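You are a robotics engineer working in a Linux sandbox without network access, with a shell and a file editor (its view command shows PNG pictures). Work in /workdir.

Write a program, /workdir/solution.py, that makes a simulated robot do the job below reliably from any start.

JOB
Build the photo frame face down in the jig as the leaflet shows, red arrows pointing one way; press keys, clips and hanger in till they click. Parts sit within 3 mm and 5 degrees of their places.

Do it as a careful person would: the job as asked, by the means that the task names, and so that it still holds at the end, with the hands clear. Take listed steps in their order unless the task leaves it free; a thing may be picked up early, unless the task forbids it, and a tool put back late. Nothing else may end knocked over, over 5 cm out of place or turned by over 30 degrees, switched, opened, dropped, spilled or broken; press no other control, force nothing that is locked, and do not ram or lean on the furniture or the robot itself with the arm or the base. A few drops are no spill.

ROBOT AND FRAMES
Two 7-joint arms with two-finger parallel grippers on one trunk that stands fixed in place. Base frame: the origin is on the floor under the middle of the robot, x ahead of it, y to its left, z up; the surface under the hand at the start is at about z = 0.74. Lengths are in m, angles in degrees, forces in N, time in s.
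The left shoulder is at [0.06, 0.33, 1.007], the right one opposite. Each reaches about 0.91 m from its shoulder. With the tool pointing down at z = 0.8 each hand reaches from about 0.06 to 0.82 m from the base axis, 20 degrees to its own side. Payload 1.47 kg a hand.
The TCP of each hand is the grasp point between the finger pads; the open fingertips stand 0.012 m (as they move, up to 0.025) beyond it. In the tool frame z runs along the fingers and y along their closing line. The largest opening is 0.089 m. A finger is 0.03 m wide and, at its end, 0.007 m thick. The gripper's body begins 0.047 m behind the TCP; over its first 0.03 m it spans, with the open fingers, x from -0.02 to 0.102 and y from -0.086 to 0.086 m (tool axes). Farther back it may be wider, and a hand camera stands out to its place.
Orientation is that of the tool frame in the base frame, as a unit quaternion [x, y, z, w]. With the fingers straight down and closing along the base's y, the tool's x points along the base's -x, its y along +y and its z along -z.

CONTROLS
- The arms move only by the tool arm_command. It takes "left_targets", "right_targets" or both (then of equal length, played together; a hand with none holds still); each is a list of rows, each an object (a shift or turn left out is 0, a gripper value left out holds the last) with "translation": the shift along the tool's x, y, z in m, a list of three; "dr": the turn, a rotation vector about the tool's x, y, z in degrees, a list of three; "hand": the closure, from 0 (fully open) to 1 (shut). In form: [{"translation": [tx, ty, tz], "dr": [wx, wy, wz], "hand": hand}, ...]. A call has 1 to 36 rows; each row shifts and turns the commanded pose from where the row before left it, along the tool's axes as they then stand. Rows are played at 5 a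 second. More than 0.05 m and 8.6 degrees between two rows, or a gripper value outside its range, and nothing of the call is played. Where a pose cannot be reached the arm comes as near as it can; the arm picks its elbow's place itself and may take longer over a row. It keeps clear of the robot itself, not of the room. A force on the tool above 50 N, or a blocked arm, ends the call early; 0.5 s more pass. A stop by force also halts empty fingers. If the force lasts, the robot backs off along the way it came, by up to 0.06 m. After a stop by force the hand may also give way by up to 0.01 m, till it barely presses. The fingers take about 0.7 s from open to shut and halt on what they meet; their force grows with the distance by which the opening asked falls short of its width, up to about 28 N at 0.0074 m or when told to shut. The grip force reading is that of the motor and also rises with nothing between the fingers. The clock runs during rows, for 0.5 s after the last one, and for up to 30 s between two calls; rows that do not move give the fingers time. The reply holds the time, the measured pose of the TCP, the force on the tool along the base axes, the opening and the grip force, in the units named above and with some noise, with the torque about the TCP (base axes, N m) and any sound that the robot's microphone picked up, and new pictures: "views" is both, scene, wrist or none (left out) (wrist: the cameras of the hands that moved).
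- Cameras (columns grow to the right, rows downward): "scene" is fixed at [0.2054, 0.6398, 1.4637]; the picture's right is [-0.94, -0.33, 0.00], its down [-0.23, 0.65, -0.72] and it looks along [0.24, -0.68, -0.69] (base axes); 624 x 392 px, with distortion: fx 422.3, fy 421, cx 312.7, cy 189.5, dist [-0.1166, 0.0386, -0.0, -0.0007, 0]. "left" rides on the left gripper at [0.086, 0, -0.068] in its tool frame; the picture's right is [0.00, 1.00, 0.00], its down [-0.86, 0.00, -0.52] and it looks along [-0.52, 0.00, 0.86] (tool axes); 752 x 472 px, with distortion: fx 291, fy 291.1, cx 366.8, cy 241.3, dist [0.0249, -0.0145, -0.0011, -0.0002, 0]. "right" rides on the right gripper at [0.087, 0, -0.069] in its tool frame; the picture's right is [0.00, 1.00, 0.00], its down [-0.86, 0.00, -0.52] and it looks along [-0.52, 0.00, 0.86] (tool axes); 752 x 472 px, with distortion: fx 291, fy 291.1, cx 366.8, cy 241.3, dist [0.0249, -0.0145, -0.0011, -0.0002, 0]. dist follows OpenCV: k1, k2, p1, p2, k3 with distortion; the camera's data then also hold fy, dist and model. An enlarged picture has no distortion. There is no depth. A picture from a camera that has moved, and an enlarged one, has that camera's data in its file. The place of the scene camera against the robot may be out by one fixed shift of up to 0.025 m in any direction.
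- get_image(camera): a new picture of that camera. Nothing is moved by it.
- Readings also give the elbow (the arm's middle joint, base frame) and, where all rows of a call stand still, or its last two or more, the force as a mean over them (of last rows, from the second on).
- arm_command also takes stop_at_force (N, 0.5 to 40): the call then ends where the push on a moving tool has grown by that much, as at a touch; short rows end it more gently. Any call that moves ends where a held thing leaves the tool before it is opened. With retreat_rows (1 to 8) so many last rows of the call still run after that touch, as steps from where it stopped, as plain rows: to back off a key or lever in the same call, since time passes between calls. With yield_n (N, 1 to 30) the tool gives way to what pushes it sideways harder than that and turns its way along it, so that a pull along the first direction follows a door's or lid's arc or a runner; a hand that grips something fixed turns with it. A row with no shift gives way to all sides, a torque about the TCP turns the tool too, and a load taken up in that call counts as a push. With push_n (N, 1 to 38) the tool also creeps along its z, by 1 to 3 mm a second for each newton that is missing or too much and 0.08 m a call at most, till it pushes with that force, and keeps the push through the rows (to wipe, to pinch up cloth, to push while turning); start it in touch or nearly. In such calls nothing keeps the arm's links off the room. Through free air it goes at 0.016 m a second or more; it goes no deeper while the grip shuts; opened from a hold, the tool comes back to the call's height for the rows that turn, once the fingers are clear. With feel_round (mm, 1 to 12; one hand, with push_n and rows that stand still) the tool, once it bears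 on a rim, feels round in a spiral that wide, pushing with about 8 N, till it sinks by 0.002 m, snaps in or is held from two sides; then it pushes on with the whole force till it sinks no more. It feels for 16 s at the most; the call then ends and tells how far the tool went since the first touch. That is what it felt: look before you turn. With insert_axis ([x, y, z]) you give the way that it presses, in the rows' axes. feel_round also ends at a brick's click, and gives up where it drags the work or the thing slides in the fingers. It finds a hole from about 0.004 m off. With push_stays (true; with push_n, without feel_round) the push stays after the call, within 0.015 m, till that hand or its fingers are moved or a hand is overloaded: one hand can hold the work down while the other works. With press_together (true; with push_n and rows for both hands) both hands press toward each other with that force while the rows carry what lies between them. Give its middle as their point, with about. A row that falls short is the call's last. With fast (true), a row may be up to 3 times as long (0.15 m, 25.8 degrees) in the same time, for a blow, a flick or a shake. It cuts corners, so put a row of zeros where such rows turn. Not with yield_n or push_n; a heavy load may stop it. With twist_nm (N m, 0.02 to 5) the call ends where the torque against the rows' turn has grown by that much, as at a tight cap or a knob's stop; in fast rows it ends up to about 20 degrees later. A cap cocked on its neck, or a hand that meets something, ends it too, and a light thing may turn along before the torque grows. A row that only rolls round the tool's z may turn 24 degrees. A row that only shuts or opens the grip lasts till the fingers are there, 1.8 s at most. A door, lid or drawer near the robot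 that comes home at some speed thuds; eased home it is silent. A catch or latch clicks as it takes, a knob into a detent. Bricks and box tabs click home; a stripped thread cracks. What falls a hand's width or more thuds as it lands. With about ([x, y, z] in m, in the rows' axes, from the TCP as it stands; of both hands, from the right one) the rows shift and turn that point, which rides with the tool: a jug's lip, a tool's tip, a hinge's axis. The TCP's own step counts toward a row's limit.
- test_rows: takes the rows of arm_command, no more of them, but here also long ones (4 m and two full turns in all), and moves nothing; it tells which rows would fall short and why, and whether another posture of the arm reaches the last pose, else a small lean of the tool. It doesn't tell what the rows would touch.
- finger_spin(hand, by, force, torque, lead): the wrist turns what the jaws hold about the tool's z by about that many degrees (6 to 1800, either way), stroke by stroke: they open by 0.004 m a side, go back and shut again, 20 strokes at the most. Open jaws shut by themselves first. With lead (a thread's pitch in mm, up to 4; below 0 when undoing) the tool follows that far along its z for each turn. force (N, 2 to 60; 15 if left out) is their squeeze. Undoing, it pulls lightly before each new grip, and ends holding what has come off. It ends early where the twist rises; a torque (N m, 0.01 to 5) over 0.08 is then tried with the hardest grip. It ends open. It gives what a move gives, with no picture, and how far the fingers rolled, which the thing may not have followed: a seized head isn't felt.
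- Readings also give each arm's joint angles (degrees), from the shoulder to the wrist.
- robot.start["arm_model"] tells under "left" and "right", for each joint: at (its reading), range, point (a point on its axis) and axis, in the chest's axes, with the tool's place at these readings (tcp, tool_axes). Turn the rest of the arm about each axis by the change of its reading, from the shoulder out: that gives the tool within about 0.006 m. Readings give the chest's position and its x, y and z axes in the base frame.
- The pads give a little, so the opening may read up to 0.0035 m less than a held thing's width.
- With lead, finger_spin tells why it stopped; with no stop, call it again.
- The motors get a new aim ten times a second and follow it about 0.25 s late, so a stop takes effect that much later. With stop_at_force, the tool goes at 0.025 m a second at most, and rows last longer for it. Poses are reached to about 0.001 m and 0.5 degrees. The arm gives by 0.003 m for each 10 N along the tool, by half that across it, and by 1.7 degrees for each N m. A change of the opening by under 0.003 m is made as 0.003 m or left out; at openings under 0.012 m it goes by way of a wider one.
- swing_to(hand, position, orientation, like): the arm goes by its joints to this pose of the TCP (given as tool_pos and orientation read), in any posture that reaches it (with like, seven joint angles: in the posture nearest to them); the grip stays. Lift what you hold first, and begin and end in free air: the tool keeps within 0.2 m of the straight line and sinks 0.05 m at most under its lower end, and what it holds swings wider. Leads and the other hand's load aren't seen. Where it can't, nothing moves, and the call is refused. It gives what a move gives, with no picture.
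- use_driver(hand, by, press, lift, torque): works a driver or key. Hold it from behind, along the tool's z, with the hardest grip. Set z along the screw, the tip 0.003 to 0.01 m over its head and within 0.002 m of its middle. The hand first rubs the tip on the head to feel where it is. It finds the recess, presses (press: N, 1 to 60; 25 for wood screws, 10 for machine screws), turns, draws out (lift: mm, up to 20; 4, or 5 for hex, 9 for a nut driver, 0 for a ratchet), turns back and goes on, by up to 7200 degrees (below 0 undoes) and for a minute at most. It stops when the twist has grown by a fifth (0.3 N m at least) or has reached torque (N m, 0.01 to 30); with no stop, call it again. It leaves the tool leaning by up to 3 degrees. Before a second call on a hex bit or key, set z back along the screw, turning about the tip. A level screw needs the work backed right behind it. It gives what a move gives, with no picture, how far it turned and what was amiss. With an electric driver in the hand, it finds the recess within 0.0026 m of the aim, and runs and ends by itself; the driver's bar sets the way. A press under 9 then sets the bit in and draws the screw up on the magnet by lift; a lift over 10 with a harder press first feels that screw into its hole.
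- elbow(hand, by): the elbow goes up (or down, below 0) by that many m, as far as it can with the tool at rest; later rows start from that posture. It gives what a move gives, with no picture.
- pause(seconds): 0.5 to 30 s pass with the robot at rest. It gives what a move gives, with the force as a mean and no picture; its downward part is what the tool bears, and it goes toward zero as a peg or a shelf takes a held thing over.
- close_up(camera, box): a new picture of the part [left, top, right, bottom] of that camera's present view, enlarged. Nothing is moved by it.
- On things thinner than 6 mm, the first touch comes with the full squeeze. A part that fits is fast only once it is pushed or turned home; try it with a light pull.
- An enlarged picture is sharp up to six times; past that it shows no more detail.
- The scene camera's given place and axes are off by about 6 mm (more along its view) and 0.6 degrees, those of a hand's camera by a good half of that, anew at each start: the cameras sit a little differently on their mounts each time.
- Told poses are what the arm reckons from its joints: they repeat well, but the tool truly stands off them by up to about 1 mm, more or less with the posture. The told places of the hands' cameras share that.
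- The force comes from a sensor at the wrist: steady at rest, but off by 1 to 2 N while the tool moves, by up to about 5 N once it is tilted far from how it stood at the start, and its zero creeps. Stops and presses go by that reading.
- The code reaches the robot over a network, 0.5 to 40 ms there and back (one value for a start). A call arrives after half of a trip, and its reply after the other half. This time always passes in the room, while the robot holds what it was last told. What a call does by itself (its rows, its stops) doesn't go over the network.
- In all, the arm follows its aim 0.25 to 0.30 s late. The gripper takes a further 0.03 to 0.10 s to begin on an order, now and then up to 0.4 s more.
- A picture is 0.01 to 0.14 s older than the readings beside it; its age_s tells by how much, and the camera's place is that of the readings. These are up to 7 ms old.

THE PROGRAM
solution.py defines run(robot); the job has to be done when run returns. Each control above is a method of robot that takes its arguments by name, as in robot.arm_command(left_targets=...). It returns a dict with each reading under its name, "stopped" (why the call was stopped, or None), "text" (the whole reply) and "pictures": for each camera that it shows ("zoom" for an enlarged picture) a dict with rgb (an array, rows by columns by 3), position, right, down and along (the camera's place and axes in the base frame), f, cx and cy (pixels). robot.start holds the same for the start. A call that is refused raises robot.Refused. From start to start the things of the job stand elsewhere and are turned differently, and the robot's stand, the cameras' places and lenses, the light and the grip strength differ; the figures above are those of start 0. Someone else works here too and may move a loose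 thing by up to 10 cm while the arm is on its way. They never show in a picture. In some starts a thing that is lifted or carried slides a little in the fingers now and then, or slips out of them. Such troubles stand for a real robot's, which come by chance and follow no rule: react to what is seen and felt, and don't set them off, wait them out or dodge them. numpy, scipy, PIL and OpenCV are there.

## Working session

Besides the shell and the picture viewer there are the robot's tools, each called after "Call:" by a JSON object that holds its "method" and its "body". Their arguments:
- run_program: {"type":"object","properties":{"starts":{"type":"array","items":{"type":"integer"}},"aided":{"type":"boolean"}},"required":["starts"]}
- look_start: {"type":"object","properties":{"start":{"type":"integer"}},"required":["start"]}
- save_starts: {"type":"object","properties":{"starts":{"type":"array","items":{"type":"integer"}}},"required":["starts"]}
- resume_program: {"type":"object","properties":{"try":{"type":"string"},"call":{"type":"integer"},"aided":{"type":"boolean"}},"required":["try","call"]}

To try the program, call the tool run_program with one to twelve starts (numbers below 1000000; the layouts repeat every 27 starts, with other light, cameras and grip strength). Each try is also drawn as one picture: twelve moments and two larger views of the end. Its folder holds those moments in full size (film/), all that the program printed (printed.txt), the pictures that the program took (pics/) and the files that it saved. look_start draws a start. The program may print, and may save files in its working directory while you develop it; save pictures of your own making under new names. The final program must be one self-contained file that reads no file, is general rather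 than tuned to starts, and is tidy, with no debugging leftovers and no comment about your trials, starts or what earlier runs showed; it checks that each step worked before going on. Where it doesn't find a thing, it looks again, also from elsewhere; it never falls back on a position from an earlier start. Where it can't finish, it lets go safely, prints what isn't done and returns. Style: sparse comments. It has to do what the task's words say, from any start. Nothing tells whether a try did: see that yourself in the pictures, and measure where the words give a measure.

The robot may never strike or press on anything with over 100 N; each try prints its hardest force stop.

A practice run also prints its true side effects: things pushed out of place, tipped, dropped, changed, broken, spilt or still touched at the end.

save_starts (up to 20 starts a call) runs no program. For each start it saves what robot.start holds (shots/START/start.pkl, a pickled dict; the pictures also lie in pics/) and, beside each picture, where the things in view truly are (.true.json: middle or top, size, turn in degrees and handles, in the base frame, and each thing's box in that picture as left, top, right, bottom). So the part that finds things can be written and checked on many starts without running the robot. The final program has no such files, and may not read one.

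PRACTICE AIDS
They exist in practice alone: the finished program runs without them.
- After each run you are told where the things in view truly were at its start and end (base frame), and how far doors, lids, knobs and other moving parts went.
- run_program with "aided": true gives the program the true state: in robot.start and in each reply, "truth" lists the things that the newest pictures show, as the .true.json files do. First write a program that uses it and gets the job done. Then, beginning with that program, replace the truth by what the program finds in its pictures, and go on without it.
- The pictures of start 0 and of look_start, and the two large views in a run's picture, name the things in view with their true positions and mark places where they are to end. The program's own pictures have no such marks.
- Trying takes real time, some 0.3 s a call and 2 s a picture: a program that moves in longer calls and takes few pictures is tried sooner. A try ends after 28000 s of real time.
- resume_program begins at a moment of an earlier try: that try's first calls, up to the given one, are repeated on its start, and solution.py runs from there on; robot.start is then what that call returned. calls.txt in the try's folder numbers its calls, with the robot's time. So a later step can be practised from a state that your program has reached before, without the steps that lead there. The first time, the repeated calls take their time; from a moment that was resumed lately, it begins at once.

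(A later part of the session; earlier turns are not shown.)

```bash
cd /workdir
cp -r src src_ctx13; ls runs/049_start291 runs/049_start291/pics | head -30; cat dev/dv.py
```

```text
runs/049_start291:
calls.txt
d.pkl
f.pkl
film
film.png
log.txt
pics
printed.txt
solution.py

runs/049_start291/pics:
000_left.json
000_left.png
000_right.json
000_right.png
000_scene.json
000_scene.png
008_left.json
008_left.png
016_zoom.json
016_zoom.png
017_zoom.json
017_zoom.png
020_right.json
020_right.png
024_right.json
024_right.png
032_zoom.json
032_zoom.png
import sys,pickle;sys.path.insert(0,'/workdir/dev')
from lib import *
from scipy.optimize import least_squares
np.set_printoptions(precision=2,suppress=True,linewidth=200)
def mk(d):
    v=View.__new__(View);v.blockers=None;v.__dict__.update(d);return v
def load(run):
    J,D=pickle.load(open(f'/workdir/runs/{run}/d.pkl','rb'));return J,[mk(d) for d in D]
def grid(ims,cols=3,out='/tmp/m.png',scale=1):
    ims=[cv2.resize(i,None,fx=scale,fy=scale,interpolation=cv2.INTER_AREA) for i in ims]
    h=max(i.shape[0] for i in ims);w=max(i.shape[1] for i in ims)
    ims=[np.pad(i,((0,h-i.shape[0]),(0,w-i.shape[1]),(0,0))) for i in ims]
    while len(ims)%cols: ims.append(ims[0]*0)
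    cv2.imwrite(out,np.vstack([np.hstack(ims[k:k+cols]) for k in range(0,len(ims),cols)])[...,::-1])
def draw(v,model=None,T=None,im=None,col=(255,0,0),gamma=1):
    im=((v.rgb/255.)**gamma*255).astype('u1') if im is None else im
    if model is not None:
        for u in visible_outline(model,v,T)[1]: cv2.circle(im,tuple((u*8).round().astype(int)),8,col,-1,cv2.LINE_AA,3)
    return im
def rect(v,O,a,b,ra,rb,ppm,tick=5,gamma=.8):
    A,B=np.meshgrid(np.arange(ra[0],ra[1],1/ppm),np.arange(rb[0],rb[1],1/ppm))
    im=sample(v.rgb,v.project(O+(A[...,None]*np.array(a)+B[...,None]*np.array(b))*MM));im=((im/255.)**gamma*255).astype('u1')
    o=im.copy()
    for t in range(int(np.ceil(ra[0]/tick))*tick,int(ra[1]),tick):
        x=int(round((t-ra[0])*ppm));cv2.line(o,(x,0),(x,2000),(0,255,255),1)
    for t in range(int(np.ceil(rb[0]/tick))*tick,int(rb[1]),tick):
        x=int(round((t-rb[0])*ppm));cv2.line(o,(0,x),(2000,x),(0,255,255),1)
    im=cv2.addWeighted(im,.75,o,.25,0)
    for t in range(int(np.ceil(ra[0]/tick/2))*tick*2,int(ra[1]),tick*2): cv2.putText(im,str(t),(int((t-ra[0])*ppm)+1,11),0,.4,(255,0,0),1)
    for t in range(int(np.ceil(rb[0]/tick/2))*tick*2,int(rb[1]),tick*2): cv2.putText(im,str(t),(0,int((t-rb[0])*ppm)-1),0,.4,(255,0,0),1)
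    return im
def se3(x): return pose(expm(np.radians(x[3:6])),np.array(x[:3])*MM)
def pfit(make,x0,views,solid,reaches=(25,15,8,5,3,2),shade=None,prior=.3):
    x0=np.array(x0,float);n0=len(x0);x=np.r_[x0,np.zeros(2*len(views))]
    for reach in reaches:
        G=make(x[:n0]);W=np.vstack(G) if solid else np.reshape(G,(-1,3));O=[]
        for k,v in enumerate(views):
            sh=v.C[:3,:2]@x[n0+2*k:n0+2*k+2]*MM;uv=v.project(W+sh)
            if solid:
                E=[];o=0;H=[]
                for P in G:
                    h=cv2.convexHull(uv[o:o+len(P)].astype('f4'),returnPoints=False)[:,0]+o;o+=len(P);E+=list(zip(h,np.roll(h,-1)));H.append(uv[h])
                E=np.array(E)
            else: E=np.arange(len(W)).reshape(-1,2)
            l=norm(uv[E[:,1]]-uv[E[:,0]])+1e-9;e=np.cumsum(l);at=np.arange(2,e[-1],5);j=np.searchsorted(e,at);s=(1-(e[j]-at)/l[j])[:,None]
            a,b=E[j].T;d=unit(uv[b]-uv[a]);n=np.c_[d[:,1],-d[:,0]];u=v.project(W[a]+s*(W[b]-W[a])+sh);ok=v.shows(u)
            if solid:
                for h in H:
                    d=np.roll(h,-1,0)-h;N=np.c_[d[:,1],-d[:,0]];ok&=((u+1.5*n)@N.T-np.sum(h*N,1)).max(1)>0
            if not ok.any(): continue
            o,st=find_edges(v,u[ok],n[ok],reach,shade);O.append((k,v,a[ok],b[ok],s[ok],u[ok]+o[:,None]*n[ok],n[ok],st))
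        def f(x):
            G=make(x[:n0]);W=np.vstack(G) if solid else np.reshape(G,(-1,3))
            return np.concatenate([np.sum((v.project(W[a]+s*(W[b]-W[a])+v.C[:3,:2]@x[n0+2*k:n0+2*k+2]*MM)-o)*n,1)*st for k,v,a,b,s,o,n,st in O]+[np.tile(x[n0:]*1.0,60),(x[:n0]-x0)*prior])
        r=least_squares(f,x,loss='cauchy',f_scale=max(reach/4,.6),max_nfev=15);x=r.x
    print('med',np.median(abs(r.fun)).round(2),'shifts',abs(x[n0:]).max().round(2));return x[:n0]
import glob
class Run:
    def __init__(s,name):
        s.dir=glob.glob(f'/workdir/runs/{name}')[-1];s.name=s.dir.split('/')[-1];s.extra,s.D,s.true=pickle.load(open(s.dir+'/d.pkl','rb'))
        s.files=sorted((f for f in glob.glob(s.dir+'/pics/*.png') if '/000_' not in f),key=lambda f:int(f.split('/')[-1].split('_')[0]))
    def view(s,i):
        d=s.D[i];v=View(dict(d['pic'],rgb=cv2.imread(s.files[d['index']])[...,::-1]),d['C'],d['tool'],d['gap'])
        class A: pass
        a=A();a.room=Boxes();a.room.named=d['room'];a.gap=d['gap'];a.other=A();a.other.T,a.other.gap=d['other'];v.d=d;a.held=None
        a.blockers=lambda:a.room.without().put('hand',a.other.T,hand_blocks(a.other.gap))
        return Arm.hide_robot(a,v)
    def tagged(s,tag): return [i for i,d in enumerate(s.D) if d.get('tag')==tag]
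def runs(pat): return [Run(f.split('/')[-1]) for f in sorted(glob.glob('/workdir/runs/'+pat))]
KINDS={k.name:k for k in RAILS+SHEETS+SMALL}
def getfit(r,n):
    if not hasattr(r,'F'): r.F=pickle.load(open(r.dir+'/f.pkl','rb'));r.byi={d['index']:i for i,d in enumerate(r.D)}
    m,vi,bl,T,S,sc=r.F[n];model=KINDS[m].model if isinstance(m,str) else Wire(m);vs=[r.view(r.byi[i]) for i in vi]
    for v,b in zip(vs,bl): v.blockers=Boxes();v.blockers.named=b
    return model,vs,T,S,sc
def showfit(r,n,gamma=.6):
    model,vs,T,S,sc=getfit(r,n);return [draw(v,model,S,draw(v,model,T,col=(0,255,255),gamma=gamma)) for v in vs]
class FakeRobot:
    class Refused(Exception): pass
    def __init__(s,n=0): s.start=pickle.load(open(f'/workdir/shots/{n}/start.pkl','rb'))
def bench(n,J=None):
    b=Builder(FakeRobot(n))
    for a in b.arms:
        T=pose(downward(-a.side*60),[0.3,a.side*0.5,TABLE_TOP+.28]);a.q=a.postures(T)[0];a.T=a.aim=T
    if J is not None:
        b.J=J;b.jig_by={a:J for a in b.arms};b.fence(J@at(200,0,-7));b.use(b.arms[0]);b.located=True
    return b
def jig_of(n):
    from truth import truth
    g=[t for t in truth(n) if t['name']=='small glass pane'][0]['centre'];return pose(None,[g[0]-.085,g[1]+.215,.7485])
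def kinematic():
    def follow(s,path,gap=None,**k):
        q=s.rehearse(s.q,[s.aim]+list(path))
        if q is None: raise NoWay('sim short')
        s.q=q;s.T=s.aim=path[-1]
        if gap is not None: s.gap=gap
    Arm.follow=lambda s,path,gap=None,step=0,**k:follow(s,path,gap)
    Arm.rest=lambda s,*a:None
    def swing_to(r,hand,position,like,orientation):
        return {hand+'_tool_pos':position,hand+'_orientation':orientation,hand+'_joint angles':like,hand+'_wrist_force':[0,0,0],hand+'_wrist_torque':[0,0,0],hand+'_finger_gap':r.arms[hand].gap,'stopped':None}
    FakeRobot.swing_to=swing_to;Arm.share=Arm.read
def kbench(n):
    kinematic();b=bench(n,jig_of(n));b.arms[0].robot.arms={a.name:a for a in b.arms};return b
```

```bash
cd /workdir && cat src/a_base.py src/d_parts.py src/e_grasp.py
```

```text
"""Builds the photo frame in its jig: rails, keys, glass, photo, back, clips, hanger."""
import copy
import functools
import itertools

import cv2
import numpy as np
from scipy.spatial import ConvexHull
from scipy.spatial.distance import cdist
from scipy.spatial.transform import Rotation

MM = 0.001
EX, EY, EZ = np.eye(3)


class Failed(Exception):
    """A step did not work; the caller may look again and retry."""


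class NoWay(Failed):
    """An arm cannot get to a pose."""


class Hopeless(Exception):
    """The job cannot be finished."""


# ---------------------------------------------------------------- geometry

def unit(v):
    v = np.asarray(v, float)
    return v / (np.linalg.norm(v, axis=-1, keepdims=True) + 1e-12)


def norm(v):
    return np.linalg.norm(v, axis=-1)


def expm(v):
    return cv2.Rodrigues(np.array(v, float))[0]


def logm(R):
    return Rotation.from_matrix(R[:3, :3]).as_rotvec()


def turn(axis, degrees):
    return expm(unit(axis) * np.radians(degrees))


def pose(R=None, p=(0, 0, 0)):
    T = np.eye(4)
    if R is not None:
        T[:3, :3] = R
    T[:3, 3] = p
    return T


def inv(T):
    return pose(T[:3, :3].T, -T[:3, :3].T @ T[:3, 3])


def apply(T, P):
    return np.asarray(P, float) @ T[:3, :3].T + T[:3, 3]


def lowest(T, points):
    return apply(T, points)[:, 2].min()


def shifted(T, d):
    return pose(T[:3, :3], T[:3, 3] + d)


def raised(T, dz):
    return shifted(T, EZ * dz)


def backed(T, d):
    return shifted(T, -T[:3, 2] * d)


def turned(T, R, about):
    return pose(R @ T[:3, :3], about + R @ (T[:3, 3] - about))


def axes(y, z):
    z = unit(z)
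    x = unit(np.cross(y, z))
    return np.column_stack([x, np.cross(z, x), z])


def angle(A, B):
    return np.degrees(np.arccos(np.clip((np.sum(A[:3, :3] * B[:3, :3]) - 1) / 2, -1, 1)))


def heading(v):
    return np.degrees(np.arctan2(v[1], v[0]))


def wrap(degrees):
    return (degrees + 180) % 360 - 180


def between(A, B, s):
    R = A[:3, :3] @ expm(s * logm(A[:3, :3].T @ B[:3, :3]))
    return pose(R, A[:3, 3] + s * (B[:3, 3] - A[:3, 3]))


def downward(camera_side):
    """Fingers straight down, the camera toward the given heading."""
    return turn(EZ, camera_side) @ np.diag([1.0, -1.0, -1.0])


def sight_from(azimuth, tilt):
    """A line of sight tilted off the plumb line, the eye toward the given heading."""
    return turn(EZ, azimuth) @ turn(EY, tilt) @ -EZ
# ---------------------------------------------------------------- the kit (sizes in mm)

def at(x=0, y=0, z=0, yaw=0):
    return pose(turn(EZ, yaw), np.array([x, y, z]) * MM)


def arc(radius, centre=(0, 0), span=(0, 330), count=12):
    a = np.radians(np.linspace(*span, count))
    return np.column_stack([np.cos(a), np.sin(a)]) * radius + centre


def level(outline, z):
    return ring(np.column_stack([outline, np.full(len(outline), z)]) * MM)


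def oblong(x, y):
    return np.array([[x[0], y[0]], [x[1], y[0]], [x[1], y[1]], [x[0], y[1]]], float)


def rounded(x, y, z, radius):
    spans = np.array([x, y, z], float)
    return np.vstack([block(*(spans + np.outer(1 - keep, [radius, -radius]))) for keep in np.eye(3)])


def pin(radius, length, x=0):
    return np.vstack([prism(arc(radius, (x, 0)), 1 - length, 0), prism(arc(radius / 2, (x, 0)), -length, -1)])


def quarters(P):
    return [P * [i, j, 1] for i in (1, -1) for j in (1, -1)]


def surface(P, step):
    points = []
    for a, b, c in P[ConvexHull(P).simplices]:
        n = int(np.ceil(max(norm(b - a), norm(c - a), norm(c - b)) / step))
        u, v = np.array([(i, j) for i in range(n + 1) for j in range(n + 1 - i)]).T[:, :, None] / n
        points.append(a + u * (b - a) + v * (c - a))
    points = np.vstack(points)
    return np.vstack([P, points[np.unique(np.round(points / step), axis=0, return_index=True)[1]]])


class Grip:
    """A way to close on the points P along an axis; patch is what the pads can bear on."""

    def __init__(self, axis, P, worth=0.0):
        self.axis, self.width, self.worth = axis, np.ptp(P @ axis), worth
        self.patch = P - np.outer(P @ axis - (P @ axis).min() - self.width / 2, axis)
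        self.centre = self.patch.mean(0)


def faces(axis, x, y, z, worth=0.0):
    """The grip on those two faces of a block that lie across the axis."""
    grip = Grip(axis, block(x, y, z), worth)
    grip.patch = skin(grip.patch.round(7), max(0.001, np.ptp(grip.patch) / 60))
    return grip


class Kind:
    """A kind of part; twins are the turns that leave it looking the same; passing, the grips to give and take it."""

    def __init__(self, name, pieces, grips=(), twins=(), shade=None, edges=None, boxes=None):
        self.name, self.grips, self.shade = name, grips, shade
        self.passing = grips, grips[:1]
        self.solid = Solid(pieces, shade)
        self.model = self.solid if edges is None else Wire(np.vstack(edges), shade)
        self.rim = None if edges is None else edges[0][:, 0, :2] / MM
        self.boxes = boxes or pieces
        self.twins = [np.eye(4)] + [pose(turn(axis, 180)) for axis in twins]
        self.middle = (self.solid.points.min(0) + self.solid.points.max(0)) / 2
        self.size = np.ptp(self.solid.points, axis=0)
        self.skin = np.vstack([surface(P, 0.003 if edges else 0.001) for P in self.solid.pieces])


def rail_kind(name, half):
    def strip(y, z):
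        return prism([(s * (half - 18 + v), v) for v in y for s in (1, -1)], *z)

    def grips(*x):
        return [faces(EY, x, (-12, 18), (12.5, 20)), faces(EZ, x, (-6, 18), (0, 20)),
                faces(EY, x, (-18, 18), (7, 12), -0.3)]
    along, across = np.array([[1, 1], [-1, 1]]) / np.sqrt(2)
    notch = np.array([-3.33 * along, -5.3 * along + 8.2 * across, 5.3 * along + 8.2 * across, 3.33 * along])
    end = np.vstack([(half - 30, -12), notch + (half - 15, 3), (half, 18)])
    pieces = [strip((-6, 18), (0, 20)), strip((-12, -6), (4, 20)), strip((-18, -12), (7, 12))]
    kind = Kind(name, pieces, grips(31 - half, half - 31),
                edges=[level(np.vstack([end, end[::-1] * [-1, 1]]), 20), level(arc(1.9, (0, -3)), 20)],
                boxes=pieces[1:] + [strip((y, y + 8), (0, 20)) for y in (-6, 2, 10)])
    ends = grips(-48, -20) + grips(20, 48)
    kind.passing = ends, ends[::3]
    return kind


def sheet_kind(name, thickness, arrow=None, holes=(), shade=None):
    edges = [oblong((-76, 76), (-51, 51))] + [arc(1.85, hole) for hole in holes]
    if arrow is not None:
        edges.append([(arrow + 8, 0), (arrow - 8, 8), (arrow - 8, -8)])
    kind = Kind(name, [block((-76, 76), (-51, 51), (0, thickness))], twins=[EZ] if arrow is None else [],
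                shade=shade, edges=[level(e, thickness) for e in edges])
    kind.arrow = arrow
    return kind


def landmarks(segments):
    """Holes count threefold, as no other edge can be taken for theirs."""
    holes = segments[norm(segments[:, 0] - segments[:, 1]) < 0.0012]
    return Wire(np.vstack([segments, holes, holes]))


LONG_RAIL, SHORT_RAIL = rail_kind("long rail", 107), rail_kind("short rail", 82)
GLASS, PHOTO = sheet_kind("glass", 2, shade="clear"), sheet_kind("photo", 2, 55)
BACK = sheet_kind("back", 3.5, 23, [(50.5, 18), (50.5, -18)])
KEY = Kind("key", [prism([(0, 2.85), (0, -2.85), (x, 4.83), (x, -4.83)], -5.85, 5.85) for x in (7.9, -7.9)],
           [faces(EX, (-7.9, 7.9), (-4.83, 4.83), (-5.85, 5.85), 0.1),
            faces(EY, (-7.9, 7.9), (-4.83, 4.83), (-5.85, 5.85), -0.1)], [EX, EY, EZ], "dark")
KEY.grips[1].patch = KEY.grips[1].patch[np.abs(KEY.grips[1].patch[:, 0]) > 0.0075]
CLIP = Kind("clip", [prism(np.vstack([arc(np.array([5.35, 4.6]), (0, -1.4), (180, 360), 9),
                                      arc(np.array([4.15, 3.6]), (0, 16.6), (0, 180), 9)]), 0, 2),
                     rounded((-2.47, 2.47), (-4.9, 8.95), (1.5, 9.9), 0.5), pin(1.7, 7)],
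            [faces(EX, (-2.47, 2.47), (-4.5, 8.5), (2.5, 9.5), 0.1), faces(EY, (-2, 2), (-4.9, 8.95), (2.5, 9.5)),
             faces(EY, (-0.3, 0.3), (-1.7, 1.7), (-6, -0.5), 0.1), faces(EX, (-1.7, 1.7), (-0.3, 0.3), (-6, -0.5)),
             faces(EY, (-1.5, 1.5), (-6, 20.2), (0, 2)), faces(EX, (-5.3, 5.3), (-2, 2), (0, 2), -0.3)], shade="dark")
HANGER = Kind("hanger", [block((-23, 23), (-4.5, 4.5), (0, 0.8)), rounded((-12, 12), (-4, 4), (0.3, 6.9), 0.6),
                         pin(1.6, 3, 18), pin(1.6, 3, -18)],
              [faces(EY, (-11.5, 11.5), (-4, 4), (1.2, 6.4), 0.2), faces(EX, (-12, 12), (-3.5, 3.5), (1.2, 6.4)),
               faces(EX, (-23, 23), (-4.5, 4.5), (0, 0.8)), faces(EY, (-23, 23), (-4.5, 4.5), (0, 0.8))], [EZ], "brass")
RAILS, SHEETS, SMALL = (LONG_RAIL, SHORT_RAIL), (GLASS, PHOTO, BACK), (KEY, CLIP, HANGER)

# Places in the jig's frame (on the mat under its middle, x along its arrow), in the leaflet's order.
RAIL_PLACES = [(LONG_RAIL, at(0, -64, 10, 180)), (LONG_RAIL, at(0, 64, 10, 0)),
               (SHORT_RAIL, at(89, 0, 10, -90)), (SHORT_RAIL, at(-89, 0, 10, 90))]
KEY_PLACES = [(KEY, at(92 * i, 67 * j, 24, -45 * i * j)) for i in (1, -1) for j in (-1, 1)]
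SHEET_PLACES = [(GLASS, at(z=22)), (PHOTO, at(z=24)), (BACK, at(z=26))]
CLIP_PLACES = [(CLIP, T @ at(0, -3, 20, 180)) for _, T in RAIL_PLACES]
HANGER_PLACES = [(HANGER, at(50.5, 0, 29.5, 90))]
FRAME_EDGES = landmarks(np.vstack([apply(T, kind.model.segments) for kind, T in RAIL_PLACES]))
BACK_MARKS = landmarks(apply(SHEET_PLACES[2][1], BACK.model.segments[4:]))

JIG_BLOCKS = (quarters(block((107.35, 117.4), (50.3, 92.4), (10, 22)))
              + quarters(block((75.3, 107.4), (82.35, 92.4), (10, 22))))
JIG_EDGES = Wire(np.vstack(quarters(np.array([
    [[110.4, 50.3, 22], [110.4, 82, 22]], [[117.4, 50.3, 22], [117.4, 92.4, 22]],
    [[107.35, 50.3, 19], [107.35, 82, 19]], [[110.4, 50.3, 22], [117.4, 50.3, 22]],
    [[75.3, 85.4, 22], [107, 85.4, 22]], [[75.3, 92.4, 22], [117.4, 92.4, 22]],
    [[75.3, 82.35, 19], [107, 82.35, 19]], [[75.3, 85.4, 22], [75.3, 92.4, 22]]]) * MM)))
MAT = (-180, 150), (-430, 430)
JIG_PLATE = (-132, 132), (-97, 97)
HOLDERS = [((-164, -116), (-319, -135.5)), ((-152, -128), (-410, -350))]
RESTS = {GLASS: at(85, -215, 25, 90), PHOTO: at(-45, -215, 25, 90), BACK: at(25, -370, 25, 0)}
GROUND = [block((-700, 900), (-1500, 1500), (-200, -8.5)), block(*MAT, (-50, 0))]
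BARS = [apply(T, block((25 * s, 34.5 * s), (-21.5, 21.5), (-27, 0))) for T in RESTS.values() for s in (1, -1)]
STOPS = quarters(block((132, 143), (70, 108), (-20, 10))) + quarters(block((105, 143), (97, 108), (-20, 10)))
FIXTURES = [block(*plate, (-20, 10)) for plate in [JIG_PLATE] + HOLDERS] + JIG_BLOCKS + STOPS + BARS
STORES = {kind: np.array([x, y, 5]) * MM for kind, (x, y) in {
    LONG_RAIL: (0, 270), SHORT_RAIL: (0, 270), KEY: (-100, 250), GLASS: (85, -215), PHOTO: (-45, -215),
    BACK: (25, -370), CLIP: (-110, -230), HANGER: (-110, -350)}.items()}
# ---------------------------------------------------------------- ways to hold a part

SPARE = 0.0055


class Grasp:
    """The tool's pose G in the part's frame, with the width between the pads."""

    def __init__(self, G, width, worth, arm=None):
        self.G, self.width, self.worth, self.arm = G, width, worth, arm
        self.opening = width + SPARE


def pad_places(kind, grip, R):
    """Places of the TCP, with the tool's axes R, at which the pads bear on the grip; and their worth."""
    patch, body = (grip.patch - grip.centre) @ R, (kind.skin - grip.centre) @ R
    proud = body[np.abs(body[:, 1]) > grip.width / 2 + 0.00035]
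    reach = np.abs(patch[:, 0]).max() + HALF_FINGER
    step, in_sight, standoff = (0.001, -0.006, 0.001) if kind in SMALL else (0.005, 0, 0.0022)
    places, worths = [np.zeros((0, 3))], [np.zeros(0)]
    for x in np.arange(-(reach // step), reach // step + 1) * step:
        inside = HALF_FINGER - np.abs(patch[:, 0] - x)
        if inside.max() < 0.002:
            continue
        under = patch[inside > 0, 2]
        stop = proud[np.abs(proud[:, 0] - x) < HALF_FINGER + 0.0018, 2].min(initial=1) - standoff
        tips = np.arange(min(stop, under.max() + 0.004), under.min() + 0.002, -0.0006)
        depth = np.minimum(inside, tips[:, None] - patch[:, 2])
        held = ramp(depth, 0, 0.002) + 1e-9
        weight = held / held.sum(1, keepdims=True)
        spread = np.sqrt(np.abs(weight @ norm(patch) ** 2 - norm(weight @ patch) ** 2))
        worths.append(grip.worth + 1.5 * ramp(depth.max(1), 0.001, 0.005) + 0.4 * held.mean(1)
                      + 0.5 * ramp(spread, 0, 0.006) - 8 * abs(x - in_sight))
        places.append(grip.centre + (x * EX + np.outer(tips - fingertip(grip.width), EZ)) @ R.T)
    order = np.argsort(-np.concatenate(worths), kind="stable")
    return np.vstack(places)[order], np.concatenate(worths)[order]


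def best_grasp(kind, grip, R, scenes, margin):
    """The best grasp with the tool's axes R that keeps clear in all scenes: (part's pose, obstacles)."""
    places, worths = pad_places(kind, grip, R)
    wide, thick = 0.015 + margin, (grip.width + SPARE) / 2 + 0.006 + margin
    soles = np.array([[x, side * y, fingertip(grip.width)] for x in np.linspace(-wide, wide, 7)
                      for y in np.linspace(grip.width / 2, thick, 3) for side in (1, -1)]) @ R.T
    refused = np.full((1, 3), np.inf)
    for i in range(0, np.sum(worths > 0.7), 100):
        points = (places[i:i + 100, None] + soles).reshape(-1, 3)
        free = np.all([boxes.distance(apply(T, points), 0.002) > 0.0009 for T, boxes in scenes], 0)
        for k in i + np.flatnonzero(free.reshape(-1, len(soles)).all(1)):
            if norm(refused - places[k]).min() > 0.002 and worths[k] > 0.7:
                grasp = Grasp(pose(R, places[k]), grip.width, worths[k])
                if all(hand_room(boxes, T @ grasp.G, gap) > 0.0005
                       for T, boxes in scenes for gap in (grasp.opening, grip.width)):
                    return grasp
                refused = np.vstack([refused, places[k]])
                if len(refused) > 30:
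                    return None
    return None


def grasps(arms, kind, grips, down, scenes, margin=0.0015):
    """Grasps from about the direction down (part's frame) that an arm can take in all scenes, best first."""
    found, ideal = [], 0
    for lean in sorted(range(-40, 41, 10), key=abs):
        if found and max(g.worth for g in found) > ideal - 0.012 * abs(lean) - 0.25:
            break
        for grip, flip in itertools.product(grips, (1, -1)):
            if abs(grip.axis @ down) > 0.72:
                continue
            R = axes(flip * grip.axis, down - grip.axis * (grip.axis @ down)) @ turn(EY, lean)
            slope = min(-(T[:3, :3] @ R)[2, 2] for T, _ in scenes)
            grasp = best_grasp(kind, grip, R, scenes, margin) if slope > 0.64 else None
            if grasp is None:
                continue
            tools = [T @ grasp.G for T, _ in scenes]
            for arm in [a for a in arms if a.reluctance(tools[0]) < np.inf]:
                postures = [arm.posture_for([T, backed(T, 0.06), raised(T, 0.06)]) for T in tools]
                if all(q is not None and arm.links_clear(q) for q in postures):
                    strain = sum(map(arm.strain, postures))
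                    cost = 0.012 * abs(lean) + 1 - slope + 0.5 * strain + arm.reluctance(tools[0])
                    found.append(Grasp(grasp.G, grip.width, grasp.worth - cost, arm))
                    ideal = max(ideal, grasp.worth)
    return sorted(found, key=lambda g: -g.worth)


def rough_grips(kind, T):
    """Level grips on the whole part, whatever faces they meet."""
    points = np.vstack([kind.solid.points, kind.skin[::len(kind.skin) // 150]])
    grips = [Grip(turn(EZ, yaw)[:, 0] @ T[:3, :3], points) for yaw in range(0, 180, 15)]
    for grip, before, after in zip(grips, np.roll(grips, 1), np.roll(grips, -1)):
        grip.worth = -15 * grip.width - 60 * abs(before.width - after.width)
    return [grip for grip in grips if grip.width < 0.05]
```

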